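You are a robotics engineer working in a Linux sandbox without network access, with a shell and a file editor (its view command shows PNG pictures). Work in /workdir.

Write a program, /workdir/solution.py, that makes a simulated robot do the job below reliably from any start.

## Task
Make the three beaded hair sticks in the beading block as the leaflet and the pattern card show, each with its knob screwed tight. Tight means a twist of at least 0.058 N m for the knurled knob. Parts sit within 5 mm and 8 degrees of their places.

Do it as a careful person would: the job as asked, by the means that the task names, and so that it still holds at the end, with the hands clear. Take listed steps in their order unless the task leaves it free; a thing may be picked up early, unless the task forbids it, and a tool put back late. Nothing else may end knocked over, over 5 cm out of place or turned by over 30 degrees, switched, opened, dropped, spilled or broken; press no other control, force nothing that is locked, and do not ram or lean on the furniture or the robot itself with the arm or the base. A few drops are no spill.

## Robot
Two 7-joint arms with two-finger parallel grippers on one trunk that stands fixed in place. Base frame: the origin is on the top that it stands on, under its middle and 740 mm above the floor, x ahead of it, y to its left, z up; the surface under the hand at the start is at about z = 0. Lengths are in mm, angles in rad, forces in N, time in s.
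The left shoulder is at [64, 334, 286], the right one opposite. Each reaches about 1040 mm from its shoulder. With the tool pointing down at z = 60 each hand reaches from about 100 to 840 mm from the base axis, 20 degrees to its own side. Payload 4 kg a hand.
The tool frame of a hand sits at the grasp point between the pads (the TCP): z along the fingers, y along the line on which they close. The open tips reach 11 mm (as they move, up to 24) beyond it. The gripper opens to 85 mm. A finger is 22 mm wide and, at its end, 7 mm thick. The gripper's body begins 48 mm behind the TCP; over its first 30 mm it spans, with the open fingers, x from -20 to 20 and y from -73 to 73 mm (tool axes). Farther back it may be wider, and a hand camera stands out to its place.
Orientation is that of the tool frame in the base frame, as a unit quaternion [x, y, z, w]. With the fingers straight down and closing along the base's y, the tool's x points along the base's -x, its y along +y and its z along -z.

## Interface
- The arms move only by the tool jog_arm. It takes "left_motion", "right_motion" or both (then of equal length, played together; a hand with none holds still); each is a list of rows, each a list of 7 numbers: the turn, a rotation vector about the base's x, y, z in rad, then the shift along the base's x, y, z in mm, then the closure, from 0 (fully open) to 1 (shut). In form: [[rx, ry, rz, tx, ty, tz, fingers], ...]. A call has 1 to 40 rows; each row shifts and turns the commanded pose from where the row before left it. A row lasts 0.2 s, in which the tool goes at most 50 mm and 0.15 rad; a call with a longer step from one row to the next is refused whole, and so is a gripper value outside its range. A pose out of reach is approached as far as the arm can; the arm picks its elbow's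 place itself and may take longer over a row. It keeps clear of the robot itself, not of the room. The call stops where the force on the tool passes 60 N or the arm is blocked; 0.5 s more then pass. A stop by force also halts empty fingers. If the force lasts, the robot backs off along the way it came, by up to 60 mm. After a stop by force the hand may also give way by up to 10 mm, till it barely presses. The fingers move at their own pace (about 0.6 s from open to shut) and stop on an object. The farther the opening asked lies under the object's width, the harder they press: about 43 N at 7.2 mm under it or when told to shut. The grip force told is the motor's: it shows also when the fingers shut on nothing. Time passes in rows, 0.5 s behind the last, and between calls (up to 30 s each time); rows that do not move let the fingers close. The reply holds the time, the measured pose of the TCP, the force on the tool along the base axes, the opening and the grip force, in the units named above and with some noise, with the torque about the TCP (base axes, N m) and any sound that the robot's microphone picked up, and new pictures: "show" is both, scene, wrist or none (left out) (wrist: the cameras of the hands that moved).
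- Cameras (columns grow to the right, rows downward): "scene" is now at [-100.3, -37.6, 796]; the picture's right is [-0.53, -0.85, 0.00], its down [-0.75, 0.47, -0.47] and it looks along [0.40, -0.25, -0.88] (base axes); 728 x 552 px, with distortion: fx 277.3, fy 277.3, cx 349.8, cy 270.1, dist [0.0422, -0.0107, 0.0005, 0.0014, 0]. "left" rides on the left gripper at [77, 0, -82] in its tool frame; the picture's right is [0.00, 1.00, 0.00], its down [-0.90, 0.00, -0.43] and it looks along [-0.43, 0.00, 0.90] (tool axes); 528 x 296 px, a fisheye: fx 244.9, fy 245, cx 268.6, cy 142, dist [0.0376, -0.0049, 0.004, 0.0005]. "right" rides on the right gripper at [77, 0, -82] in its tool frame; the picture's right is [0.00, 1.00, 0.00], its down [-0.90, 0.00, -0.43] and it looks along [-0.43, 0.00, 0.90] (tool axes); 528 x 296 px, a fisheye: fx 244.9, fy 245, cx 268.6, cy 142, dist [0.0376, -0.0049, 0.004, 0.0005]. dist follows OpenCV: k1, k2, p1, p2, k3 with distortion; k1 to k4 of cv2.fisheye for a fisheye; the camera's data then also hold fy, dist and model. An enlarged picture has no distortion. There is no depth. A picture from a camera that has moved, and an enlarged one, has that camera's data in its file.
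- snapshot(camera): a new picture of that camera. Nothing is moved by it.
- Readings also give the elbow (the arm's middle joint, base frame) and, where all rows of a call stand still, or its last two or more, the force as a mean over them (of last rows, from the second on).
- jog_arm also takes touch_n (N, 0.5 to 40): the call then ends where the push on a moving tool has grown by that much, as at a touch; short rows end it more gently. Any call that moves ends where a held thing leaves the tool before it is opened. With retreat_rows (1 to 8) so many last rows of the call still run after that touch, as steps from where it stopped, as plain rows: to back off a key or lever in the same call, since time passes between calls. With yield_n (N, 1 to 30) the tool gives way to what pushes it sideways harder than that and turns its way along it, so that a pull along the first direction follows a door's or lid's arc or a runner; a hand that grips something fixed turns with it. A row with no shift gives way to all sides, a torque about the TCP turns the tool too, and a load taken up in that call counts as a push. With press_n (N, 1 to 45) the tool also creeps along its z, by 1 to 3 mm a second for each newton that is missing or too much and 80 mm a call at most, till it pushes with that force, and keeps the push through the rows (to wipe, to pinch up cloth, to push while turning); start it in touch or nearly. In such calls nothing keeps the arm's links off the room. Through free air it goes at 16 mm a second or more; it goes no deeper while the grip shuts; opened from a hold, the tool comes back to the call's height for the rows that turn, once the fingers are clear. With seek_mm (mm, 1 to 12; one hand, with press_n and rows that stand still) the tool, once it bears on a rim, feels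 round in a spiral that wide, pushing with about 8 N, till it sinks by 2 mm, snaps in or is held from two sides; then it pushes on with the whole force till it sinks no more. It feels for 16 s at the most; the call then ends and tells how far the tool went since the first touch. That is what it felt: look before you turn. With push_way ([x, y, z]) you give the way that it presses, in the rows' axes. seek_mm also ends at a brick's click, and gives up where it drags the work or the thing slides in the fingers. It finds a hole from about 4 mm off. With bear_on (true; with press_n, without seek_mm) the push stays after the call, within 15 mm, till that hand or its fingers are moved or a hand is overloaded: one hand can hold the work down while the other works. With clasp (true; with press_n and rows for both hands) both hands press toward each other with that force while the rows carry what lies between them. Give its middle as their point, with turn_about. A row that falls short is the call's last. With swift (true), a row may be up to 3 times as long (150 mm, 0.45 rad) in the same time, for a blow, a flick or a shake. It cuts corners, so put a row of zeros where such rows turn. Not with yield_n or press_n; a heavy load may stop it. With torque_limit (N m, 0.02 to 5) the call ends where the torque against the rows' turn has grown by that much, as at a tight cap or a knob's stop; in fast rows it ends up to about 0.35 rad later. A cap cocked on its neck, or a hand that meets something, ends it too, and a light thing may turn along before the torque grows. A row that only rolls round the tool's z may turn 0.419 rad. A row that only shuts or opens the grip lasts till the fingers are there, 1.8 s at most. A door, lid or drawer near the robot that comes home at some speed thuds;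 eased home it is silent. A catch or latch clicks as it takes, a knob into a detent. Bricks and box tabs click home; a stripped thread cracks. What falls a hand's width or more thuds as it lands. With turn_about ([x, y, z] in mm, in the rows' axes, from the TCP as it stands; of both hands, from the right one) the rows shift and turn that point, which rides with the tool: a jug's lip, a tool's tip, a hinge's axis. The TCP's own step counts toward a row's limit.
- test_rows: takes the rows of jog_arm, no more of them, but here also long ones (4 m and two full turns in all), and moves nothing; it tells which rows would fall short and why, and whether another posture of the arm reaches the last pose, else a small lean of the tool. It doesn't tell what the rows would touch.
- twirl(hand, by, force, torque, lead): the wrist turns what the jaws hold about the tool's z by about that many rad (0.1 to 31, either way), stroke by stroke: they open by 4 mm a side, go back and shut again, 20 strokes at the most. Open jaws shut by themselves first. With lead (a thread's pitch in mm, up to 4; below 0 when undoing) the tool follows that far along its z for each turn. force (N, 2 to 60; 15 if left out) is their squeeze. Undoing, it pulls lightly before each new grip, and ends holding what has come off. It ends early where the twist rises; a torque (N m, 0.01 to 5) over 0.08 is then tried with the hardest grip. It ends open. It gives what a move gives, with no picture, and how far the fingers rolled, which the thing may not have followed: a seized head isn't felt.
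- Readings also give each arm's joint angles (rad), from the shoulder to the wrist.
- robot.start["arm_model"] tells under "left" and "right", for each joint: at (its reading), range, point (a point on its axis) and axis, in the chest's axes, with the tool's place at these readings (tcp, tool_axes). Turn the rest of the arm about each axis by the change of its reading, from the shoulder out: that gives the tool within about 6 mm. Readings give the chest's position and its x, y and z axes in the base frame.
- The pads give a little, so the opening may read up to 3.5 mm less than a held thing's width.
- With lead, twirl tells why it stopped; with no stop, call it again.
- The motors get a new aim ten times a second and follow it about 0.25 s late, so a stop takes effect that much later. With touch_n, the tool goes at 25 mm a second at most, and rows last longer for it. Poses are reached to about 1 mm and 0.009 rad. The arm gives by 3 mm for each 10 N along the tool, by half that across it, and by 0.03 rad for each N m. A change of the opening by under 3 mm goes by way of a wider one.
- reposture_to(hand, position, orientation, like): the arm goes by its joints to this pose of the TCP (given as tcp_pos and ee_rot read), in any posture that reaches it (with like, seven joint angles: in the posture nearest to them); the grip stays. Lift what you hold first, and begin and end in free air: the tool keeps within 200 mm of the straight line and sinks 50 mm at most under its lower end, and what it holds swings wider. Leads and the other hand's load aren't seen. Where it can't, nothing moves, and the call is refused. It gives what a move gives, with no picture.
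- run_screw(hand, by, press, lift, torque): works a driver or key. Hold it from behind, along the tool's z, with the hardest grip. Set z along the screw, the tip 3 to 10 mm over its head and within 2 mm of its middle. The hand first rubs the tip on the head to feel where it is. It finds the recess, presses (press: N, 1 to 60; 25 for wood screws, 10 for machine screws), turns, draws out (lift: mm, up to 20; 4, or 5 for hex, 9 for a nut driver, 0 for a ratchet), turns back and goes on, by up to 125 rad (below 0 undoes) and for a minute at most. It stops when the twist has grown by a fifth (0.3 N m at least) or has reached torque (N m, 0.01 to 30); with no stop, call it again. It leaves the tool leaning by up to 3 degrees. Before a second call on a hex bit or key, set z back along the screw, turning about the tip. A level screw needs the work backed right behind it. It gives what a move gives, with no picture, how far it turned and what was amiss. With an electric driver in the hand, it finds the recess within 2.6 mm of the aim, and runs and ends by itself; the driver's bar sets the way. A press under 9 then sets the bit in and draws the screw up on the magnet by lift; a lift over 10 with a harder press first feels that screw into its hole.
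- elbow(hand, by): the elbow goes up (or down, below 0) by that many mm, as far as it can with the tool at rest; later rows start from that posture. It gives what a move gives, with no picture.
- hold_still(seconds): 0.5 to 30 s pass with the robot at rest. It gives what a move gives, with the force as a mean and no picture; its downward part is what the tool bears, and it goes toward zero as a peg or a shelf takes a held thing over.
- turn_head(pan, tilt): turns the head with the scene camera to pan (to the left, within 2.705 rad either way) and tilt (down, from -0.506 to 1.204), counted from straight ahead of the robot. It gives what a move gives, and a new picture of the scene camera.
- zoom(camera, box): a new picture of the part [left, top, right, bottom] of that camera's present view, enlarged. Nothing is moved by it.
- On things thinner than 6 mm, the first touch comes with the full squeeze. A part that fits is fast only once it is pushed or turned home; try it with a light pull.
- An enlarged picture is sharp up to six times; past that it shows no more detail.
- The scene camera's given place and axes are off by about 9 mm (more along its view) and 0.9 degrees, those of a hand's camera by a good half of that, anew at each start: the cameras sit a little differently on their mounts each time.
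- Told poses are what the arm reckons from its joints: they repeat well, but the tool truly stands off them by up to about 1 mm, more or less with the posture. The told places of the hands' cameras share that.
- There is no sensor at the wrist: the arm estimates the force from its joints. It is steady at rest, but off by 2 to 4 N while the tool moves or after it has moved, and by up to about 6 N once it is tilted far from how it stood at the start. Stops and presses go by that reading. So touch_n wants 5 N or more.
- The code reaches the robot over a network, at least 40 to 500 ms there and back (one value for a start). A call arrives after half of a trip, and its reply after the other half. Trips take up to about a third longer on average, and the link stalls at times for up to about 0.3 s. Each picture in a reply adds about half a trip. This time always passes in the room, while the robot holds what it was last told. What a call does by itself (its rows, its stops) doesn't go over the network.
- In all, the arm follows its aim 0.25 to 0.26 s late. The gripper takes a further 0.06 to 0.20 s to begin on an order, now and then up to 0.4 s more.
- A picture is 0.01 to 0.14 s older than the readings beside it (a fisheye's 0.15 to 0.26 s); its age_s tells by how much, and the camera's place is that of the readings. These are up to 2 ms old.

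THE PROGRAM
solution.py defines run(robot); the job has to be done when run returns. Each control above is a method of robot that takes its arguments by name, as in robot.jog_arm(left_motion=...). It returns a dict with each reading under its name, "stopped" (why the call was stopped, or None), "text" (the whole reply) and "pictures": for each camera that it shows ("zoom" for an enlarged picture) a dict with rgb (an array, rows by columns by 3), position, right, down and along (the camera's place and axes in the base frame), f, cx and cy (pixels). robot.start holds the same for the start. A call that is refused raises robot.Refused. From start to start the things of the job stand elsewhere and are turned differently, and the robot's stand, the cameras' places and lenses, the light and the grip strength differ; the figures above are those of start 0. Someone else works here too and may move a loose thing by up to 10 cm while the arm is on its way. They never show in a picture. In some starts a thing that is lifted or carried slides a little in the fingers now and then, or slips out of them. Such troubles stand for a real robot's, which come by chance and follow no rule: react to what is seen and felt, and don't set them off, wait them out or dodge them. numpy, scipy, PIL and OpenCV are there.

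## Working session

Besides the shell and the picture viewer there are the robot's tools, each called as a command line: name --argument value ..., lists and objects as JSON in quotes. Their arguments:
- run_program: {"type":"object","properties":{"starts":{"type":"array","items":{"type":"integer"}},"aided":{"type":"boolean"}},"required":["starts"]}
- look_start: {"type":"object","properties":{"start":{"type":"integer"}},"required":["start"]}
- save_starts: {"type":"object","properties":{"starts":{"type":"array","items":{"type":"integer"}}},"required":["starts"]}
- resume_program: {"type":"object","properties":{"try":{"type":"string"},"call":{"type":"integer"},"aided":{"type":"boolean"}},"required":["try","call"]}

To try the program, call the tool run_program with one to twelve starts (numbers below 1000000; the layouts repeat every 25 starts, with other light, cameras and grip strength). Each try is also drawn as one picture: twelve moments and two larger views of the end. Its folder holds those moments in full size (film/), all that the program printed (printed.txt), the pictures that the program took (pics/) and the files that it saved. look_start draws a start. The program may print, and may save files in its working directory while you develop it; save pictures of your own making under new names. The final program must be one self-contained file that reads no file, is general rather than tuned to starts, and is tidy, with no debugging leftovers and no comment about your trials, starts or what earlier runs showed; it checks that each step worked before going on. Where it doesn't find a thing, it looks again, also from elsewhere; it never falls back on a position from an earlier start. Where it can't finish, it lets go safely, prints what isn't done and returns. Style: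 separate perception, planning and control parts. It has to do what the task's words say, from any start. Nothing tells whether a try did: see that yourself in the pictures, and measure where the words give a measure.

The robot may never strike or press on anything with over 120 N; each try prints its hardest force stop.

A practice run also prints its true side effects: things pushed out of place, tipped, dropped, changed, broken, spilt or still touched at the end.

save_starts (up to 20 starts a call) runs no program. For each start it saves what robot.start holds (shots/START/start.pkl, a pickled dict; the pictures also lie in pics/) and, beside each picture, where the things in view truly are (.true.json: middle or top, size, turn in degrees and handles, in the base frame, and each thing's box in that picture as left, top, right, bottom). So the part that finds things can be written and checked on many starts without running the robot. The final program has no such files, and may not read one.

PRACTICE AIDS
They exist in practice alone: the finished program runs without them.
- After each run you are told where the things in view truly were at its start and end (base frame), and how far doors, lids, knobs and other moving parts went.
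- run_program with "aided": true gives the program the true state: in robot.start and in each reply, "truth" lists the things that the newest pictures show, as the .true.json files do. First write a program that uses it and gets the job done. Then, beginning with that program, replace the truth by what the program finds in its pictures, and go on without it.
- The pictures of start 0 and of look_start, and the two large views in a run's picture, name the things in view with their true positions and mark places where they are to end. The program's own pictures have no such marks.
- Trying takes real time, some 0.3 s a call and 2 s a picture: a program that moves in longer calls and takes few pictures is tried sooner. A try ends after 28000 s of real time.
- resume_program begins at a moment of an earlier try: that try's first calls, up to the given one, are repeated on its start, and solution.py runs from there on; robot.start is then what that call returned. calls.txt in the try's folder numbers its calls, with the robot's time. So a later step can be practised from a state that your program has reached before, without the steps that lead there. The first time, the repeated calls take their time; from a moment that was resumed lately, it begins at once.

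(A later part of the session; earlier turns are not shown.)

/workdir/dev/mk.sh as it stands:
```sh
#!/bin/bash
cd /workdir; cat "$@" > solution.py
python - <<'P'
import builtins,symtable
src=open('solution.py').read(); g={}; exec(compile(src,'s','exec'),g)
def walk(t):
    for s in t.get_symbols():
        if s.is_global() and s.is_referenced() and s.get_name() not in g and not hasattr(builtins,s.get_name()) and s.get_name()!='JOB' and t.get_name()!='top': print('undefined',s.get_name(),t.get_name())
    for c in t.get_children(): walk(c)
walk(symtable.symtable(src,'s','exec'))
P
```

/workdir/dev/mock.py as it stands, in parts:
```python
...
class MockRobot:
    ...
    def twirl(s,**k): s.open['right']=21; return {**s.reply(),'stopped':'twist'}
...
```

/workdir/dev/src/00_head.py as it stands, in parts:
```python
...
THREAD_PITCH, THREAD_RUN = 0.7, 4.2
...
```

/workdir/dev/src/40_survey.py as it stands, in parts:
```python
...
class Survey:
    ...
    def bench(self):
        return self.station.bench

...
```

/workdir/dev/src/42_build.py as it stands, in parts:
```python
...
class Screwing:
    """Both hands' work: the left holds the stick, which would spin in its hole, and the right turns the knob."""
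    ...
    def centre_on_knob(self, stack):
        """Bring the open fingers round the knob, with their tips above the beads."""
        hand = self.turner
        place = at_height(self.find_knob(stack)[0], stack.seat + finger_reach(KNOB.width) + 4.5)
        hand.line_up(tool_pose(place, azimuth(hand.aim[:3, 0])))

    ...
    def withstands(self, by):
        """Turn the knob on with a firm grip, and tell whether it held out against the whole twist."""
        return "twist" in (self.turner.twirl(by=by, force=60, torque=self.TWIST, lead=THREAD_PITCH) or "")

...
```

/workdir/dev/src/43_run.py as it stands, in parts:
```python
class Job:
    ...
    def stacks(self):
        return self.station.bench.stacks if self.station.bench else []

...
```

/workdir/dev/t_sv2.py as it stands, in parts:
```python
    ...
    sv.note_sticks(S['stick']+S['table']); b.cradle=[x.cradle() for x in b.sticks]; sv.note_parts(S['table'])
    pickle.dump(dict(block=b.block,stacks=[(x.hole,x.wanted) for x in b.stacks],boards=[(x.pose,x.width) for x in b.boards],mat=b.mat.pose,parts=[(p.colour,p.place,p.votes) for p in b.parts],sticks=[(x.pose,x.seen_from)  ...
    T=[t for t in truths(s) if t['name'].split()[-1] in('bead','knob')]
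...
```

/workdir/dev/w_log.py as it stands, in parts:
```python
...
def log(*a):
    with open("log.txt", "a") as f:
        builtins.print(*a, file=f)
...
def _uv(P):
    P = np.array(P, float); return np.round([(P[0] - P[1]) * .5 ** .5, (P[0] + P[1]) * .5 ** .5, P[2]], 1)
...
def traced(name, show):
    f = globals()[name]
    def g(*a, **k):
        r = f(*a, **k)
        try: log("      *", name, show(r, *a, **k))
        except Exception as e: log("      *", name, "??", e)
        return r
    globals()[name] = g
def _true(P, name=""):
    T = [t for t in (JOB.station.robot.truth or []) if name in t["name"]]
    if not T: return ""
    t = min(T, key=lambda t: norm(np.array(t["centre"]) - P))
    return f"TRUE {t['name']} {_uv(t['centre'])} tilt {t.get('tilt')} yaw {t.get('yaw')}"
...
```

```bash
cd /workdir; sed -i 's/^    pickle.dump/    if 0: pickle.dump/' dev/t_sv2.py; python dev/t_sv2.py 0 1 2 3 4 5 > dev/e_a.txt & python dev/t_sv2.py 6 7 8 9 10 11 > dev/e_b.txt; wait; cat dev/e_a.txt dev/e_b.txt | cut -c1-220; sed -n 60,265p dev/src/11_bench.py
```

```text
== 0 teal sticks z [21, 21, 21] boards [([26.0, 109.0], 420), ([586.0, 105.0], 260)] mat [718.8 -90.2] -0.0 4.2
   16 brass8@[576, -225] brass8@[717, -216] white7:dis2 white7:dis1 white2@[818, -41] missed []
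== 1 teal sticks z [20, 19, 19] boards [([583.0, 71.0], 260), ([53.0, 110.0], 420)] mat [717.8 -90.8] 0.0 6.6
   16 white8:dis1 brass7@[888, -121] brass6@[716, 34] white6:dis0 white2@[816, -41] missed []
== 2 teal sticks z [24, 20, 20] boards [([558.0, 140.0], 260), ([68.0, 88.0], 420)] mat [716.2 -91.3] -0.001 4.3
   16 brass9@[454, -93] brass8@[573, -204] white7:dis3 white6:dis2 brass2:knu2 brass1@[739, -322] missed []
== 3 teal sticks z [12, 18, 16] boards [([67.0, 117.0], 420), ([560.0, 117.0], 260)] mat [716.6 -90. ] -0.001 5.5
   16 brass9@[776, -130] brass8@[757, 20] white6:dis2 white4:dis2 white2@[815, -40] missed []
== 4 teal sticks z [19, 20, 19] boards [([62.0, 72.0], 420), ([572.0, 103.0], 260)] mat [718.  -90.2] -0.001 4.3
   18 brass8@[515, -165] white8:dis1 brass7@[875, -221] white6:dis1 brass1@[760, -326] brass1@[746, -308] brass1@[724, -293] missed []
== 5 teal sticks z [21, 20, 20] boards [([587.0, 92.0], 260), ([36.0, 188.0], 420)] mat [717.5 -89.9] -0.003 5.3
   16 brass8@[629, 35] brass7@[800, -247] white7:dis1 white7:dis0 white2@[374, -292] missed []
== 6 teal sticks z [10, 20, 19] boards [([477.0, 188.0], 260), ([-26.0, 57.0], 420)] mat [718.3 -88.7] -0.001 5.6
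   16 white9:dis1 brass8@[660, 24] brass7@[597, -161] white6:dis1 white2@[371, -292] missed []
== 7 teal sticks z [19, 26, 19] boards [([574.0, 116.0], 260), ([60.0, 147.0], 420)] mat [718.5 -91.9] 0.0 5.1
   16 brass8@[695, -232] brass6@[491, 49] white5:dis2 white4:dis2 white2@[366, -294] missed []
== 8 teal sticks z [7, 19, 21] boards [([81.0, 144.0], 420), ([544.0, 133.0], 260)] mat [719.3 -89.4] 0.0 14.6
   16 brass8@[406, -94] white7:dis1 white7:dis0 brass5@[629, 75] white2@[818, -40] missed []
== 9 teal sticks z [10, 12, 16] boards [([455.0, 181.0], 260), ([-24.0, 54.0], 420)] mat [717.7 -88.5] -0.001 5.4
   16 brass8@[760, -232] brass8@[504, -176] white8:dis2 white6:dis2 yellow3:hex2 white2@[768, -39] missed []
== 10 teal sticks z [18, 21, 19] boards [([506.0, 166.0], 260), ([26.0, 143.0], 420)] mat [719.  -90.7] -0.009 4.7
   16 brass9@[816, 11] white6:dis1 brass5@[469, 19] white5:dis1 white2@[274, -241] missed []
== 11 teal sticks z [20, 19, 19] boards [([559.0, 115.0], 260), ([89.0, 113.0], 420)] mat [719.3 -90.9] 0.0 3.9
   15 white8:dis1 white8:dis2 brass7@[903, -44] brass5@[574, 84] missed []
        return np.concatenate([*off, x / (4, 4, 6, 0.7, 0.7, 0.7, doubt, doubt, 0.4, doubt)])

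    x = np.zeros(10)
    for _ in range(3):
        sights = [(view.told, k, ray) for view in views for k, hole in enumerate(carry(block_of(x), HOLES))
                  if (ray := hole_ray(view, hole)) is not None]
        if len(sights) < 5:
            return None
        best = least_squares(misses, x, loss="soft_l1", args=(sights,))
        x = best.x
        views[0].seat[:] = seat_of(x)
    return block_of(x) if len(sights) >= 10 and np.median(np.abs(best.fun)) < 1.5 else None


def numbered_forwards(views, block):
    """Whether the numerals, read from the side of the block that bears them, go along its x."""
    ink = {}
    for side in (-1, 1):
        face = block @ frame((0, side * BLOCK_SIZE[1] / 2, 0), z=(0, -1, 0))
        points = grid(face, (-100, 100), (12, 42), 1)
        outward = side * block[:3, 1]
        view = max((view for view in views if view.shows(points[::5, ::5]).all()), default=None,
                   key=lambda view: unit(view.eye - face[:3, 3]) @ outward)
        value = smooth(hsv(view.sample(points))[2], 0.7) if view else np.ones(points.shape[:2])
        marks = np.max(1 - value / (np.median(value, axis=1, keepdims=True) + 0.01), axis=0)
        ink[side] = np.median([marks[100 + at - 8:100 + at + 8].max() for at in (-75, 0, 75)])
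    return ink[-1] >= ink[1]


# ---- The leaflet and the card --------------------------------------------------------

@dataclass
class Board:
    """A printed board that leans back: x runs along its foot, y up its face, z out of it."""
    pose: np.ndarray
    width: int

    def box(self):
        return Box.spanning(self.pose, (0, 0, -120), (self.width, BOARD_LENGTH, 0), pad=6)


def print_cloud(views):
    """Printed marks that two views share, as points in space."""
    sift = cv2.SIFT_create(contrastThreshold=0.015)
    marks = []
    for view in views:
        grey = cv2.cvtColor(np.uint8(np.clip(view.rgb, 0, 1) * 255), cv2.COLOR_RGB2GRAY)
        found, looks = sift.detectAndCompute(cv2.resize(grey, None, fx=2, fy=2), None)
        if len(found) > 1:
            marks.append((view, view.rays(np.array([mark.pt for mark in found]) / 2 - 0.25), looks))
    cloud = [np.zeros((0, 3))]
    for (one, rays, looks), (other, other_rays, other_looks) in itertools.combinations(marks, 2):
        pairs = [(first.queryIdx, first.trainIdx)
                 for first, second in cv2.BFMatcher().knnMatch(looks, other_looks, 2)
                 if first.distance < 0.8 * second.distance]
        if pairs:
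            both = np.stack([rays[[a for a, _ in pairs]], other_rays[[b for _, b in pairs]]], 1)
            points = meeting_point([one.eye, other.eye], both)
            miss = norm(np.cross(points - one.eye, both[:, 0]), axis=1)
            cloud.append(points[(miss < 3) & (norm(np.cross(both[:, 0], both[:, 1]), axis=1) > 0.15)])
    return np.concatenate(cloud)


def find_boards(views):
    """The leaflet and the card: each a leaning plane that print lies on, between two edges of paper."""
    cloud = print_cloud(views)
    cloud = cloud[(cloud[:, 2] > 10) & (cloud[:, 2] < 320)]
    chance, boards = np.random.default_rng(0), []
    widths = list(BOARD_WIDTHS)
    while widths and len(cloud) >= 20:
        a, b, c = cloud[chance.integers(len(cloud), size=(3, 3000))]
        normals = unit(np.cross(b - a, c - a))
        leaning = np.abs(np.abs(normals[:, 2]) - 0.5) < 0.2
        near = np.abs(cloud @ normals.T - np.sum(a * normals, axis=1)) < 4
        on = near[:, np.argmax(near.sum(0) * leaning)]
        for _ in range(3):
            if on.sum() < 20:
                return boards
            plane = plane_of(cloud[on])
            x, _, off = carry(inverse(plane), cloud).T
            left, width = paper_span(views, plane, x[on], widths)
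            on = (np.abs(off) < 4) & (x > left) & (x < left + width)
        boards.append(Board(plane @ frame((left, 0, 0)), width))
        widths.remove(width)
        cloud = cloud[boards[-1].box().distance(cloud) > 15]
    return boards


def plane_of(points):
    """The leaning plane through points, with its origin and its x axis on the table."""
    middle = points.mean(0)
    normal = np.linalg.svd(points - middle, full_matrices=False)[2][2]
    normal *= np.sign(normal[2])
    plane = frame(middle, np.cross(UP, normal), normal)
    return plane @ frame((0, -middle[2] / plane[2, 1], 0))


def paper_span(views, plane, marks, widths):
    """The left edge and the width of a sheet: brightness steps up at one side and down at the other."""
    start = marks.min() - max(widths)
    points = grid(plane, (start, marks.max() + max(widths)), (0, BOARD_LENGTH), (1, 3))
    tones = np.log(np.array([view.sample(points)[..., 2] for view in views]) + 0.05)
    rise = np.clip(tones[..., 6:] - tones[..., :-6], -0.08, 0.08).mean((0, 1))
    spans = []
    for width in widths:
        lefts = start + 3 + np.arange(len(rise) - width)
        covered = np.mean(np.abs(marks[:, None] - lefts - width / 2) < width / 2, axis=0)
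        scores = rise[:-width] - rise[width:] + 0.05 * covered
        spans.append((scores.max(), lefts[scores.argmax()], width))
    return max(spans)[1:]


HUES = {"red": 8, "brass": 42, "yellow": 50, "green": 106, "teal": 180, "blue": 225, "purple": 265, "pink": 345}
GOLDEN, ROSY = ("brass", "yellow"), ("pink", "red")
# The colours that the light can make alike, with the middle and the spread of their hues.
FAMILIES = {GOLDEN: (46, 11), ROSY: (349, 32), ("green",): (106, 16), ("teal",): (183, 18),
            ("blue",): (226, 16), ("purple",): (266, 18)}


def alike(colour, other):
    return colour == other or any(colour in names and other in names for names in FAMILIES)


def hue_name(hues):
    """The kit's colour that is nearest to the middle one of these hues."""
    hue = np.median(wrap(hues - 140, 360)) + 140
    return min(HUES, key=lambda name: abs(wrap(hue - HUES[name], 360)))


def colour_of(pixels):
    """The kit's colour that most of these pixels have, or None."""
    hue, saturation, value = (channel.ravel() for channel in hsv(pixels.reshape(1, -1, 3)))
    coloured = (saturation > 0.3) & (value > 0.1)
    if coloured.mean() > 0.3:
        return hue_name(hue[coloured])
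    return "white" if np.median(value) > 0.3 else None


def read_pattern(rgb):
    """The beads of each stick, bottom up, on a square-on picture of the card (1 mm a pixel)."""
    _, saturation, value = hsv(rgb)
    cover = ((saturation > 0.35) & (value > 0.3)).sum(0) > 70
    columns = [run for is_column, run in runs(cover) if is_column and 25 < len(run) < 70]
    pattern = []
    for column in columns:
        middle = column[len(column) // 2]
        rows = [colour_of(row) for row in rgb[:, middle - 12:middle + 13]]
        bands = [(colour, len(run)) for colour, run in runs(rows) if len(run) >= 6]
        brass = [k for k, (colour, _) in enumerate(bands) if colour == "brass"]
        between = bands[brass[0]:brass[-1]] if brass else []
        pattern.append(tuple(colour for colour, height in between if colour != "brass" and height > 15))
    complete = len(pattern) == 3 and all(len(beads) == BEADS_PER_STICK and None not in beads for beads in pattern)
    return tuple(pattern) if complete else None


def runs(values):
    for value, run in itertools.groupby(range(len(values)), key=values.__getitem__):
        yield value, list(run)


def find_pattern(views, boards):
    """The pattern as most views of the card have it.  Their brightest blend is free of the fingers."""
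    readings = []
    for board in boards:
        points = grid(board.pose, (0, board.width), (0, BOARD_LENGTH), 1)
        pictures = np.array([view.sample(points) for view in views])
        blend = np.take_along_axis(pictures, pictures.max(3, keepdims=True).argmax(0)[None], 0)[0]
        readings += filter(None, map(read_pattern, [*pictures, blend]))
    return max(readings, key=readings.count, default=None)


# ---- The mat -------------------------------------------------------------------------

class Mat:
    """The pegged mat, from its frame on the table."""

    def __init__(self, pose):
        self.pose, self.half = pose, MAT_SIZE / 2
        self.box = Box.spanning(pose, (*-self.half, 0), (*self.half, MAT_HEIGHT), pad=0.3)
        ticks = (np.arange(PEG_SPACING / 2 - half, half, PEG_SPACING) for half in self.half)
        self.pegs = [carry(pose, (x, y, MAT_HEIGHT + 2)) for x, y in itertools.product(*ticks)]

    def inside(self, point):
        """How far a place lies inside the mat's edge; below 0 outside."""
        return np.min(self.half - np.abs(carry(inverse(self.pose), point)[:2]))

    def inward(self, point):
        local = carry(inverse(self.pose), point)[:2]
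        axis = np.argmin(self.half - np.abs(local))
        return -np.sign(local[axis]) * self.pose[:3, axis]


def find_mat(views, area):
    """The grey-blue rectangle of the mat's size within a grid of points."""
    points = area + MAT_HEIGHT * UP
    pictures = np.array([view.sample(points) for view in views])
    blueness = np.log(pictures + 0.02) @ (-1, -0.3, 1)
    blueness = np.ma.median(np.ma.array(blueness, mask=pictures.max(3) < 0.25), axis=0)
    blueness = smooth((blueness - np.ma.median(blueness)).filled(0), 1)
    found = [(15, None)]
    for level in np.arange(0.03, 0.2, 0.01):
        for patch in blobs(cv2.morphologyEx(np.uint8(blueness > level), cv2.MORPH_OPEN, np.ones((17, 17), np.uint8))):
            centre, size, angle = cv2.minAreaRect(points[patch][:, :2].astype(np.float32))
            pose = frame((*centre, 0), heading(deg(angle + 90 * (size[1] > size[0]))))
            found.append((norm(sorted(size, reverse=True) - MAT_SIZE), Mat(pose)))
    return min(found, key=lambda entry: entry[0])[1]
```

```bash
cd /workdir; cat > dev/w_chk.py <<'E'

_run_down, _tighten = Screwing.run_down, Screwing.tighten
def run_down(self, stack):
    if stack is self.station.bench.stacks[0]:
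        self.centre_on_knob(stack); log("      * PRECHECK (must be False)", self.withstands(1))
    _run_down(self, stack)
def tighten(self, stack):
    _tighten(self, stack)
    if stack is self.station.bench.stacks[0] and self.holder.squeeze > 33:
        for t in (0.09, 0.105): log("      * LADDER", t, self.turner.twirl(by=1.5, force=60, torque=t, lead=THREAD_PITCH))
Screwing.run_down, Screwing.tighten = run_down, tighten
E
cat >> dev/w_log.py <<'E'
traced("measure_gap", lambda r, h, k, *a: (round(r, 1), _uv(k), _true(k)))
E
dev/mk.sh dev/src/*.py dev/w_log.py dev/w_chk.py; (python dev/mock.py q 0 1 2 3 > dev/mock_a.txt 2>&1 &  python dev/mock_l.py q 4 5 8 > dev/mock_b.txt 2>&1; wait); cut -c1-300 dev/mock_a.txt dev/mock_b.txt
```

```text
== layout 0
   sim 1047 cpu 68
== layout 1
   sim 959 cpu 48
== layout 2
   sim 1106 cpu 81
== layout 3
   sim 1015 cpu 67
== layout 4
Traceback (most recent call last):
  File "/workdir/dev/mock_l.py", line 96, in <module>
    t=time.time(); print('== layout',s); job=simulate(load_bench(s)); print('   sim',round(job.station.robot.t),'cpu',round(time.time()-t))
                                             ~~~~~~~~^^^^^^^^^^^^^^^
  File "/workdir/dev/mock_l.py", line 85, in simulate
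    robot=MockRobot(); job=Job(robot); job.station.bench=b
                           ~~~^^^^^^^
  File "sol", line 2469, in __init__
  File "sol", line 1799, in __init__
  File "sol", line 1620, in __init__
  File "sol", line 1631, in _read
KeyError: 'left_ft_force'
```

```bash
cd /workdir; diff <(sed -n 1,200p dev/mock.py) dev/mock_l.py | grep "^>" | cut -c1-150; sed 's/^LYING=0/LYING=0.4/' dev/mock.py > dev/mock_l.py; (python dev/mock_l.py q 4 5 > dev/mock_a.txt 2>&1 &  python dev/mock_l.py q 8 10 > dev/mock_b.txt 2>&1; wait); cut -c1-400 dev/mock_a.txt dev/mock_b.txt
```

```text
>         for k in s.arm: r.update({k+'_ee_rot':Rotation.from_matrix(s.pose[k][:3,:3]).as_quat(),k+'_tcp_pos':s.pose[k][:3,3].copy(),k+'_joint angles'
> LYING=.4
== layout 4
   sim 1406 cpu 77
== layout 5
   sim 1277 cpu 67
== layout 8
   sim 1104 cpu 70
== layout 10
   sim 1220 cpu 61
```

run_program --starts '[38,39,40,41]' --aided true

```text
start 38: the program ran to its end; ended at 1923 s after 923 calls; force stops 0; side effects: sticks knob on the floor; picture: runs/031_start38/film.png
truly, at the start (base frame, mm): hair stick middle [29.0, -210.0, 20.0], turned 45.0 degrees; cube bead middle [493.0, -648.0, 15.0], turned 13.0 degrees; disc bead middle [640.0, -561.0, 5.0], turned 149.0 degrees; barrel bead middle [531.0, -717.0, 7.0], turned -135.0 degrees; hexagon bead middle [435.0, -570.0, 14.0], turned 57.0 degrees; hair stick middle [63.0, -176.0, 20.0], turned 45.0 degrees; barrel bead middle [369.0, -558.0, 15.0], turned 103.0 degrees; hexagon bead middle [608.0, -639.0, 6.0], turned -86.0 degrees; cube bead middle [305.0, -455.0, 7.0], turned -96.0 degrees; disc bead middle [485.0, -434.0, 5.0], turned -53.0 degrees; hair stick middle [97.0, -142.0, 20.0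], turned 45.0 degrees; disc bead middle [133.0, -419.0, 5.0], turned -127.0 degrees; cube bead middle [263.0, -412.0, 7.0], turned 54.0 degrees; hexagon bead middle [255.0, -531.0, 6.0], turned -120.0 degrees; barrel bead middle [139.0, -266.0, 7.0], turned -147.0 degrees; knurled knob middle [340.0, -699.0, 8.0], turned -135.0 degrees
truly, at the end (base frame, mm): hair stick middle [275.0, -331.0, 89.0], turned 2.0 degrees; cube bead middle [223.0, -282.0, 124.0], turned 60.0 degrees; disc bead middle [222.0, -283.0, 135.0], turned 149.0 degrees; barrel bead middle [222.0, -283.0, 147.0], turned -121.0 degrees; hexagon bead middle [275.0, -331.0, 137.0], turned 66.0 degrees; hair stick middle [328.0, -383.0, 89.0], turned -30.0 degrees; barrel bead middle [275.0, -331.0, 124.0], turned 140.0 degrees; hexagon bead middle [222.0, -283.0, 160.0], turned -2.0 degrees; cube bead middle [275.0, -331.0, 150.0], turned -25.0 degrees; disc bead middle [275.0, -331.0, 161.0], turned -19.0 degrees; hair stick middle [223.0, -281.0, 89.0], turned -46.0 degrees; disc bead middle [327.0, -382.0, 121.0], turned -131.0 degrees; cube bead middle [326.0, -381.0, 133.0], turned 135.0 degrees; hexagon bead middle [326.0, -381.0, 146.0], turned -75.0 degrees; barrel bead middle [326.0, -380.0, 159.0], turned 19.0 degrees; knurled knob middle [10.0, -540.0, -733.0], turned 41.0 degrees
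trying again: the left hand was stopped: stopped (right hand): the held thing left the tool; the commanded pose is now the measured one
trying again: no brass part is to be seen
trying again: no brass part is to be seen
trying again: no brass part is to be seen
trying again: no brass part is to be seen
trying again: no brass part is to be seen
trying again: no brass part is to be seen
trying again: the brass part is not where it was
giving up: no brass part is to be seen
stick 1 is done
stick 2 is done
stick 3 is not done: its knob is not tight

start 39: the program ran to its end; ended at 206 s after 103 calls; force stops 0; side effects: none; picture: runs/031_start39/film.png
truly, at the start (base frame, mm): hair stick middle [29.0, -210.0, 20.0], turned 45.0 degrees; cube bead middle [218.0, -421.0, 7.0], turned -88.0 degrees; disc bead middle [363.0, -539.0, 13.0], turned -159.0 degrees; barrel bead middle [405.0, -697.0, 7.0], turned 69.0 degrees; hexagon bead middle [404.0, -765.0, 6.0], turned 174.0 degrees; hair stick middle [63.0, -176.0, 20.0], turned 45.0 degrees; barrel bead middle [533.0, -464.0, 7.0], turned 74.0 degrees; hexagon bead middle [241.0, -496.0, 6.0], turned 7.0 degrees; cube bead middle [262.0, -612.0, 7.0], turned 111.0 degrees; disc bead middle [427.0, -565.0, 13.0], turned 145.0 degrees; hair stick middle [97.0, -142.0, 20.0], turned 45.0 degrees; disc bead middle [588.0, -751.0, 5.0], turned 26.0 degrees; cube bead middle [558.0, -429.0, 7.0], turned -126.0 degrees; hexagon bead middle [301.0, -416.0, 6.0], turned -42.0 degrees; barrel bead middle [459.0, -347.0, 7.0], turned 79.0 degrees; knurled knob middle [423.0, -412.0, 8.0], turned 80.0 degrees
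truly, at the end (base frame, mm): hair stick middle [29.0, -210.0, 20.0], turned 45.0 degrees; cube bead middle [218.0, -421.0, 7.0], turned -88.0 degrees; disc bead middle [363.0, -539.0, 13.0], turned -159.0 degrees; barrel bead middle [405.0, -697.0, 7.0], turned 69.0 degrees; hexagon bead middle [404.0, -765.0, 6.0], turned 174.0 degrees; hair stick middle [329.0, -386.0, 89.0], turned -34.0 degrees; barrel bead middle [533.0, -464.0, 7.0], turned 74.0 degrees; hexagon bead middle [241.0, -496.0, 6.0], turned 7.0 degrees; cube bead middle [262.0, -612.0, 7.0], turned 111.0 degrees; disc bead middle [427.0, -565.0, 13.0], turned 145.0 degrees; hair stick middle [97.0, -142.0, 20.0], turned 45.0 degrees; disc bead middle [588.0, -751.0, 5.0], turned 26.0 degrees; cube bead middle [558.0, -429.0, 7.0], turned -126.0 degrees; hexagon bead middle [301.0, -416.0, 6.0], turned -42.0 degrees; barrel bead middle [459.0, -347.0, 7.0], turned 79.0 degrees; knurled knob middle [423.0, -412.0, 8.0], turned 80.0 degrees
trying again: the left hand has no way to where it is needed
trying again: the left hand has no way to where it is needed
trying again: the left hand has no way to where it is needed
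trying again: the left hand has no way to where it is needed
trying again: the left hand has no way to where it is needed
giving up: the left hand has no way to where it is needed
stick 1 is not done: it is not in the block, the teal bead is not on, the white bead is not on, the pink bead is not on, the yellow bead is not on, its knob is not tight
stick 2 is not done: it is not in the block, the purple bead is not on, the yellow bead is not on, the teal bead is not on, the red bead is not on, its knob is not tight
stick 3 is not done: the white bead is not on, the blue bead is not on, the green bead is not on, the pink bead is not on, its knob is not tight

start 40: the program ran to its end; ended at 1632 s after 851 calls; force stops 0; side effects: none; picture: runs/031_start40/film.png
truly, at the start (base frame, mm): hair stick middle [29.0, -210.0, 20.0], turned 45.0 degrees; cube bead middle [399.0, -481.0, 15.0], turned -96.0 degrees; disc bead middle [200.0, -334.0, 5.0], turned 64.0 degrees; barrel bead middle [428.0, -551.0, 15.0], turned -103.0 degrees; hexagon bead middle [577.0, -702.0, 6.0], turned -156.0 degrees; hair stick middle [63.0, -176.0, 20.0], turned 45.0 degrees; barrel bead middle [361.0, -342.0, 7.0], turned -22.0 degrees; hexagon bead middle [552.0, -455.0, 6.0], turned -144.0 degrees; cube bead middle [155.0, -479.0, 7.0], turned -97.0 degrees; disc bead middle [297.0, -436.0, 5.0], turned -4.0 degrees; hair stick middle [97.0, -142.0, 20.0], turned 45.0 degrees; disc bead middle [543.0, -788.0, 5.0], turned 56.0 degrees; cube bead middle [288.0, -642.0, 7.0], turned 158.0 degrees; hexagon bead middle [502.0, -594.0, 14.0], turned 135.0 degrees; barrel bead middle [510.0, -659.0, 15.0], turned -166.0 degrees; knurled knob middle [545.0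, -729.0, 8.0], turned 93.0 degrees
truly, at the end (base frame, mm): hair stick middle [275.0, -331.0, 89.0], turned -18.0 degrees; cube bead middle [274.0, -331.0, 150.0], turned -42.0 degrees; disc bead middle [328.0, -382.0, 121.0], turned 66.0 degrees; barrel bead middle [328.0, -381.0, 159.0], turned -57.0 degrees; hexagon bead middle [274.0, -331.0, 137.0], turned -132.0 degrees; hair stick middle [329.0, -383.0, 89.0], turned -16.0 degrees; barrel bead middle [274.0, -331.0, 124.0], turned -49.0 degrees; hexagon bead middle [220.0, -281.0, 160.0], turned -63.0 degrees; cube bead middle [221.0, -280.0, 124.0], turned -123.0 degrees; disc bead middle [274.0, -330.0, 161.0], turned 75.0 degrees; hair stick middle [222.0, -280.0, 89.0], turned -47.0 degrees; disc bead middle [221.0, -280.0, 135.0], turned 125.0 degrees; cube bead middle [328.0, -382.0, 133.0], turned -119.0 degrees; hexagon bead middle [328.0, -382.0, 146.0], turned -180.0 degrees; barrel bead middle [221.0, -281.0, 147.0], turned -94.0 degrees; knurled knob middle [274.0, -330.0, 173.0], turned -113.0 degrees
trying again: something is in the way of the fingers
trying again: something is in the way of the fingers
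stick 1 is done
stick 2 is done
stick 3 is done

start 41: the program ran to its end; ended at 1395 s after 782 calls; force stops 0; side effects: none; picture: runs/031_start41/film.png
truly, at the start (base frame, mm): hair stick middle [29.0, -210.0, 20.0], turned 45.0 degrees; cube bead middle [270.0, -521.0, 7.0], turned 51.0 degrees; disc bead middle [314.0, -274.0, 5.0], turned 131.0 degrees; barrel bead middle [460.0, -392.0, 7.0], turned 148.0 degrees; hexagon bead middle [270.0, -618.0, 6.0], turned 27.0 degrees; hair stick middle [63.0, -176.0, 20.0], turned 45.0 degrees; barrel bead middle [401.0, -385.0, 7.0], turned -45.0 degrees; hexagon bead middle [366.0, -272.0, 6.0], turned -93.0 degrees; cube bead middle [275.0, -243.0, 7.0], turned 101.0 degrees; disc bead middle [616.0, -678.0, 5.0], turned -42.0 degrees; hair stick middle [97.0, -142.0, 20.0], turned 45.0 degrees; disc bead middle [372.0, -540.0, 13.0], turned 57.0 degrees; cube bead middle [191.0, -334.0, 7.0], turned 84.0 degrees; hexagon bead middle [244.0, -464.0, 6.0], turned 59.0 degrees; barrel bead middle [605.0, -567.0, 7.0], turned -57.0 degrees; knurled knob middle [459.0, -645.0, 16.0], turned -27.0 degrees
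truly, at the end (base frame, mm): hair stick middle [277.0, -332.0, 89.0], turned -15.0 degrees; cube bead middle [222.0, -277.0, 124.0], turned 131.0 degrees; disc bead middle [221.0, -277.0, 135.0], turned 110.0 degrees; barrel bead middle [326.0, -384.0, 159.0], turned 113.0 degrees; hexagon bead middle [221.0, -276.0, 160.0], turned 40.0 degrees; hair stick middle [327.0, -385.0, 89.0], turned -31.0 degrees; barrel bead middle [279.0, -332.0, 124.0], turned -57.0 degrees; hexagon bead middle [279.0, -331.0, 137.0], turned -79.0 degrees; cube bead middle [279.0, -331.0, 150.0], turned 41.0 degrees; disc bead middle [279.0, -331.0, 161.0], turned -99.0 degrees; hair stick middle [222.0, -278.0, 89.0], turned -54.0 degrees; disc bead middle [326.0, -384.0, 121.0], turned 72.0 degrees; cube bead middle [326.0, -384.0, 133.0], turned 44.0 degrees; hexagon bead middle [325.0, -384.0, 146.0], turned 103.0 degrees; barrel bead middle [221.0, -276.0, 147.0], turned -31.0 degrees; knurled knob middle [279.0, -331.0, 173.0], turned 36.0 degrees
trying again: the yellow part is not where it was
stick 1 is done
stick 2 is done
stick 3 is done
```

```bash
cd /workdir; n=$(grep -n "PRINT trying" runs/031_start38/log.txt | head -1 | cut -d: -f1); sed -n "$((n-42)),$((n+3))p" runs/031_start38/log.txt | cut -c1-250
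```

```text
 613 t=1214.7 cpu= 0.0 twirl r [3.5, 60, 0.07540000000000001, 0.7] [360.6 -43.2 193.8] o=21.3 g=0 F=[ 0.8 -0.3 -1.6] STOP the twist at the wrist rose to the torque asked for | fingers rolled: 0.297 twirl<withstands<tighten<tighten<screw_on<add_knob
 614 t=1227.3 cpu= 0.0 twirl r [1, 60, 0.07540000000000001, 0.7] [360.6 -42.9 193.8] o=21.3 g=0 F=[-0.9 -0.4 -1.8] STOP the twist at the wrist rose to the torque asked for | fingers rolled: 0.035 twirl<withstands<tighten<tighten<screw_on<add_knob
 615 t=1228.7 cpu= 0.0 jog_a r [1] [360.6 -42.9 193.8] o=36.4 g=0 F=[-1.  -0.6 -1.6] open_to<find_knob<screw_on<add_knob
 616 t=1230.6 cpu= 0.0 jog_a r [3] [360.5 -42.7 193.5] o=36.4 g=0 F=[ 3.3 -3.7 -0.7] find_knob<screw_on<add_knob
 617 t=1232.0 cpu= 0.0 hold_ r [0.5] [360.6 -42.9 193.9] o=36.4 g=0 F=[ 1.9 -3.7 -1.3] wait<close_up<find_knob<screw_on<add_knob
 618 t=1232.0 cpu= 0.0 zoom r [[229, 157, 317, 245]] close_up<find_knob<screw_on<add_knob
 619 t=1234.6 cpu= 0.0 jog_a r [3] [360.7 -43.2 193.7] o=36.4 g=0 F=[ 2.7  0.3 -0.5] find_knob<screw_on<add_knob
 620 t=1236.2 cpu= 0.0 hold_ r [0.5] [360.6 -42.6 193.7] o=36.4 g=0 F=[1.2 0.2 0. ] wait<close_up<find_knob<screw_on<add_knob
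 621 t=1236.2 cpu= 0.0 zoom r [[240, 151, 328, 239]] close_up<find_knob<screw_on<add_knob
      * is_shown (True, 'brass', 0.48, 'brass', array([361.2, -44.1, 173.1]), 'TRUE hexagon bead [361.3 -43.1 160. ] tilt 3 yaw -3.0')
      * measure_gap (np.float64(0.0), array([361.2, -44.1, 173.1]), 'TRUE hexagon bead [361.3 -43.1 160. ] tilt 3 yaw -3.0')
 622 t=1238.8 cpu= 0.5 jog_a r [1] [360.6 -42.7 193.7] o=22.4 g=0 F=[ 0.3 -0.3  0. ] open_to<screw_on<add_knob
 623 t=1240.3 cpu= 0.0 jog_a r [3] [360.4 -42.9 261.2] o=22.4 g=0 F=[ 1.7  0.9 -0.3] glide<rise<screw_on<add_knob
 624 t=1242.5 cpu= 0.0 jog_a l [6] [354.3 -35.7  87.5] o=7.3 g=23 F=[-1.4 -5.3 -0.9] ease<add_knob
 625 t=1244.1 cpu= 0.0 jog_a l [1] [353.1 -35.   87.7] o=28.1 g=0 F=[-0.3 -3.1 -0.9] open_to<add_knob
 626 t=1248.0 cpu= 0.0 repos r [] [ 550.5 -189.7  239.9] o=22.4 g=0 F=[0.6 0.9 2.1] q=[-2.03, 0.26, -0.88, 2.05, -0.31, 1.14, -1.04] dq=0.04 reach<go_to<rest<add_knob
 627 t=1249.6 cpu= 0.0 jog_a r [1] [ 550.3 -189.4  239.8] o=60.3 g=0 F=[0.2 0.3 1.8] open_to<reach<go_to<rest<add_knob
 628 t=1252.4 cpu= 0.0 jog_a l [9] [335.4  30.8 260.5] o=28.1 g=0 F=[-0.7 -3.7 -0.8] glide<add_knob
==== STEP add_knob [array([429.7, -40.1,  50. ])] t 1252.4
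 629 t=1256.5 cpu= 0.0 repos l [] [-20.9 209.1 450.8] o=28.1 g=0 F=[ 0.8 -0.5 -0.4] q=[1.08, -0.3, -0.04, 1.64, -0.01, 1.8, -0.34] dq=0.07 reach<go_to<rest<go_for<fetch<add_knob
 630 t=1258.1 cpu= 0.0 jog_a l [1] [-20.6 209.  450.7] o=60.1 g=0 F=[ 0.5 -0.6 -0.1] open_to<reach<go_to<rest<go_for<fetch<add_knob
 631 t=1261.6 cpu= 0.1 repos r [] [ 734.7 -252.7  207.1] o=60.3 g=0 F=[-1.3 -0.8 -1.7] q=[-1.15, 0.48, -0.35, 1.59, 0.18, 1.1, -0.81] dq=0.05 reach<take<go_for<fetch<add_knob
 632 t=1261.6 cpu= 0.0 test_ r [2] reach<take<go_for<fetch<add_knob
 633 t=1263.7 cpu= 0.0 jog_a r [1] [ 734.5 -252.8  207.3] o=28.3 g=0 F=[-0.8 -1.4 -1.2] open_to<reach<take<go_for<fetch<add_knob
 634 t=1265.2 cpu= 0.0 hold_ r [0.5] [ 734.5 -252.8  207.3] o=28.3 g=0 F=[-0.4 -1.2 -1.4] wait<close_up<examine<take<go_for<fetch<add_knob
 635 t=1265.2 cpu= 0.0 zoom r [[226, 55, 314, 143]] close_up<examine<take<go_for<fetch<add_knob
      * is_shown (True, 'brass', 0.58, 'brass', array([ 734.5, -253.5,    7.5]), 'TRUE knurled knob [ 734.7 -253.9    8. ] tilt 0 yaw -135.0')
      * measure_part ('brass', array([ 734.6, -252.6,    7. ]), ('brass', 'q=0.65 at=[ 734.5 -253.5    7.5] axis=[0.0, 0.0, 1.0]'), 'TRUE knurled knob [ 734.7 -253.9    8. ] tilt 0 yaw -135.0')
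 636 t=1265.2 cpu= 1.3 test_ r [2] reach<take<go_for<fetch<add_knob
 637 t=1269.5 cpu= 0.0 jog_a r [1] [ 734.5 -252.8  207.3] o=26.5 g=0 F=[-0.1 -1.7 -0.9] open_to<reach<take<go_for<fetch<add_knob
 638 t=1271.0 cpu= 0.0 jog_a r [3] [ 734.5 -253.    81.3] o=26.5 g=0 F=[ 0.7 -2.3 -1.8] glide<reach<take<go_for<fetch<add_knob
 639 t=1272.5 cpu= 0.0 hold_ r [0.5] [ 734.5 -253.    81.2] o=26.5 g=0 F=[ 1.2 -1.8 -1.8] wait<close_up<examine<take<go_for<fetch<add_knob
 640 t=1272.5 cpu= 0.0 zoom r [[227, 102, 315, 190]] close_up<examine<take<go_for<fetch<add_knob
      * is_shown (True, 'brass', 0.65, 'brass', array([ 734.5, -253.5,    7.5]), 'TRUE knurled knob [ 734.7 -253.9    8. ] tilt 0 yaw -135.0')
      * measure_part ('brass', array([ 734.5, -253.5,    7.5]), ('brass', 'q=0.69 at=[ 734.5 -253.5    7.5] axis=[0.0, 0.0, 1.0]'), 'TRUE knurled knob [ 734.7 -253.9    8. ] tilt 0 yaw -135.0')
 641 t=1272.5 cpu= 1.3 test_ r [2] reach<take<go_for<fetch<add_knob
 642 t=1276.4 cpu= 0.0 jog_a r [2] [ 734.8 -253.4   81.6] o=26.5 g=0 F=[-0.7 -0.3  0.3] glide<reach<take<go_for<fetch<add_knob
 643 t=1279.9 cpu= 0.0 jog_a r [12, 8] [ 734.7 -253.3   25.8] o=26.5 g=0 F=[ 1.5 -0.1 -1.1] feel_to<pick_up<take<go_for<fetch<add_knob
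 644 t=1281.3 cpu= 0.0 jog_a r [1] [ 734.5 -253.4   25.8] o=13.3 g=23 F=[ 0.4  0.5 -1. ] grip<pick_up<take<go_for<fetch<add_knob
 645 t=1283.4 cpu= 0.0 jog_a r [6] [ 734.2 -253.4  196.6] o=13.3 g=23 F=[ 1.  -3.6 -2.8] glide<pick_up<take<go_for<fetch<add_knob
 646 t=1286.5 cpu= 0.0 repos r [] [ 549.5 -190.3  240.3] o=3.1 g=3 F=[-0.3 -2.3  0.1] q=[-1.36, 0.16, -0.07, 2.07, -0.48, 1.22, -0.82] dq=0.07 reach<go_to<rest<add_knob
 647 t=1288.2 cpu= 0.5 repos l [] [-20.6 209.  450.7] o=60.1 g=0 F=[ 0.4 -0.7 -0.4] q=[1.08, -0.3, -0.04, 1.64, -0.01, 1.8, -0.34] dq=1.10 STOP stopped (right hand): the held thing left the tool; the comm reach<add_knob
PRINT trying again: the left hand was stopped: stopped (right hand): the held thing left the tool; the commanded pose is now the measured one
 648 t=1289.7 cpu= 0.0 hold_ r [0.5] [ 549.5 -190.3  240.2] o=0.0 g=19 F=[-0.7 -2.6  1.4] wait
 649 t=1289.7 cpu= 0.0 test_ l [1] reach<go_to<rest<go_for<fetch<add_knob
 650 t=1291.4 cpu= 0.0 jog_a l [1] [-20.6 209.  450.7] o=60.1 g=0 F=[ 0.7 -0.4 -0.3] glide<reach<go_to<rest<go_for<fetch<add_knob
```

```bash
cd /workdir; grep -n "STEP" runs/031_start39/log.txt; sed -n '/STEP stand/,$p' runs/031_start39/log.txt | cut -c1-260 | tail -62
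```

```text
1:==== STEP run [] t 0
82:==== STEP stand [array([504.1, -40.9,  50. ])] t 135.9
114:==== STEP stand [array([429.1, -41. ,  50. ])] t 193.5
==== STEP stand [array([504.1, -40.9,  50. ])] t 135.9
  74 t= 148.5 cpu= 7.4 repos l [] [228.  -43.2 199.8] o=85.0 g=0 F=[ 0.2  1.4 -1.4] q=[1.27, 0.64, -0.03, 1.35, -0.26, 1.23, -0.38] dq=0.03 reach<take<stand
  75 t= 148.5 cpu= 0.0 test_ l [2] reach<take<stand
  76 t= 150.7 cpu= 0.0 jog_a l [1] [228.  -43.2 199.8] o=27.7 g=0 F=[-0.1  0.7 -1.2] open_to<reach<take<stand
  77 t= 152.1 cpu= 0.0 hold_ r [0.5] [ 549.  -190.6  240.2] o=60.5 g=0 F=[ 0.2 -0.3  2.2] wait<close_up<take<stand
  78 t= 152.1 cpu= 0.0 zoom l [[195, 36, 341, 182]] close_up<take<stand
      * measure_stick (array([190.7, -80.6,  21.2]), (array([190.4, -80.5,  20. ]), [0.705, -0.71, 0.0]), 'TRUE hair stick [169.  -79.9  20. ] tilt 90 yaw 45.0')
  79 t= 152.1 cpu= 0.5 test_ l [2] reach<take<stand
  80 t= 155.1 cpu= 0.0 jog_a l [3] [208.  -66.2  88.1] o=28.1 g=0 F=[-0.2  0.3 -1.1] glide<reach<take<stand
  81 t= 156.6 cpu= 0.0 hold_ r [0.5] [ 549.  -190.6  240.2] o=60.5 g=0 F=[-0.4 -0.4  1.9] wait<close_up<take<stand
  82 t= 156.6 cpu= 0.0 zoom l [[183, 40, 350, 207]] close_up<take<stand
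      * measure_stick (array([190.4, -80.5,  20. ]), (array([190.5, -80.5,  20.2]), [0.705, -0.709, 0.003]), 'TRUE hair stick [169.  -79.9  20. ] tilt 90 yaw 45.0')
  83 t= 156.6 cpu= 0.7 test_ l [2] reach<take<stand
  84 t= 159.5 cpu= 0.0 jog_a l [1] [208.  -66.2  87.9] o=28.1 g=0 F=[ 0.4  0.  -2.2] glide<reach<take<stand
  85 t= 162.6 cpu= 0.0 jog_a l [11, 8] [197.8 -77.3  34.9] o=27.7 g=0 F=[-3.2  0.2 -0.9] feel_to<pick_up<take<stand
  86 t= 164.2 cpu= 0.0 jog_a l [1] [198.1 -77.1  35.3] o=11.7 g=27 F=[-2.6 -0.2 -1.9] grip<pick_up<take<stand
  87 t= 166.4 cpu= 0.0 jog_a l [6] [228.2 -41.8 199. ] o=11.7 g=26 F=[ 0.  -0.9 -3. ] glide<pick_up<take<stand
  88 t= 173.6 cpu= 0.3 repos l [] [489.2 -37.  308.6] o=11.7 g=27 F=[ 0.6  1.2 -7.3] q=[1.33, 0.67, 0.0, 1.82, -0.4, -0.78, 0.24] dq=0.01 reach<insert<stand
  89 t= 175.2 cpu= 0.0 repos l [] [489.1 -36.7 238.4] o=11.7 g=27 F=[ 1.6  1.5 -7.6] q=[1.32, 0.82, -0.01, 1.85, -0.35, -0.94, 0.17] dq=0.01 reach<insert<stand
  90 t= 175.2 cpu= 0.0 test_ l [4] reach<insert<stand
  91 t= 177.1 cpu= 0.0 jog_a l [2] [489.4 -36.8 181.7] o=11.7 g=27 F=[ 2.7  1.  -6.3] glide<reach<insert<stand
  92 t= 178.4 cpu= 0.0 hold_ r [0.5] [ 549.  -190.6  240.2] o=60.5 g=0 F=[ 0.2 -0.9  2. ] wait<look<measure<insert<stand
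  93 t= 178.4 cpu= 0.0 snaps l [] look<measure<insert<stand
  94 t= 180.6 cpu= 0.0 hold_ r [0.5] [ 549.  -190.6  240.2] o=60.5 g=0 F=[ 0.1 -0.8  1.7] wait<close_up<measure<insert<stand
  95 t= 180.6 cpu= 0.0 zoom r [[225, 111, 401, 287]] close_up<measure<insert<stand
      * measure_held_stick (array([-4.9, -0. , 16.5]), [0.984, -0.0, -0.176], 'q=0.61 at=[-4.6  1.  16.7] axis=[0.986, 0.001, -0.17]', array([503.8, -41.7, 152.2]), 'TRUE hair stick [504.9 -41.  152. ] tilt 0 yaw -34.0')
  96 t= 180.6 cpu= 0.6 test_ l [4] reach<insert<stand
  97 t= 183.3 cpu= 0.0 jog_a l [1] [489.3 -35.5 182. ] o=11.7 g=27 F=[ 3.6  1.7 -6.9] glide<reach<insert<stand
  98 t= 187.5 cpu= 0.0 jog_a l [16, 10] [489.2 -35.9 126.5] o=11.7 g=26 F=[ 0.5  0.1 -8.7] feel_to<insert<stand
  99 t= 189.8 cpu= 0.0 jog_a l [7, 10] [489.3 -35.8 118.3] o=11.7 g=26 F=[ 1.4  0.8 -6.1] feel_to<insert<stand
 100 t= 191.2 cpu= 0.0 jog_a l [1] [489.  -36.1 117.1] o=27.7 g=0 F=[ 2.4  0.1 -8.5] open_to<insert<stand
 101 t= 193.5 cpu= 0.0 jog_a l [7] [459.8 -28.5 241.9] o=27.7 g=0 F=[ 2.4  2.1 -5. ] glide<insert<stand
==== STEP stand [array([429.1, -41. ,  50. ])] t 193.5
PRINT trying again: the left hand has no way to where it is needed
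PRINT trying again: the left hand has no way to where it is needed
PRINT trying again: the left hand has no way to where it is needed
PRINT trying again: the left hand has no way to where it is needed
PRINT trying again: the left hand has no way to where it is needed
PRINT giving up: the left hand has no way to where it is needed
 102 t= 203.9 cpu= 1.5 repos l [] [ 48.7 249.1 430.3] o=27.7 g=0 F=[-1.3  0.2 -3. ] q=[0.96, -0.17, 0.06, 1.62, 0.01, 1.7, -0.12] dq=0.06 reach<go_to<rest<clear_away<run<guarded<run<_run_code<_run_module_as_main
 103 t= 205.6 cpu= 0.0 jog_a l [1] [ 48.7 249.  430.1] o=60.5 g=0 F=[-1.4  0.5 -3.4] open_to<reach<go_to<rest<clear_away<run<guarded<run<_run_code
PRINT stick 1 is not done: it is not in the block, the teal bead is not on, the white bead is not on, the pink bead is not on, the yellow bead is not on, its knob is not tight
PRINT stick 2 is not done: it is not in the block, the purple bead is not on, the yellow bead is not on, the teal bead is not on, the red bead is not on, its knob is not tight
PRINT stick 3 is not done: the white bead is not on, the blue bead is not on, the green bead is not on, the pink bead is not on, its knob is not tight
```

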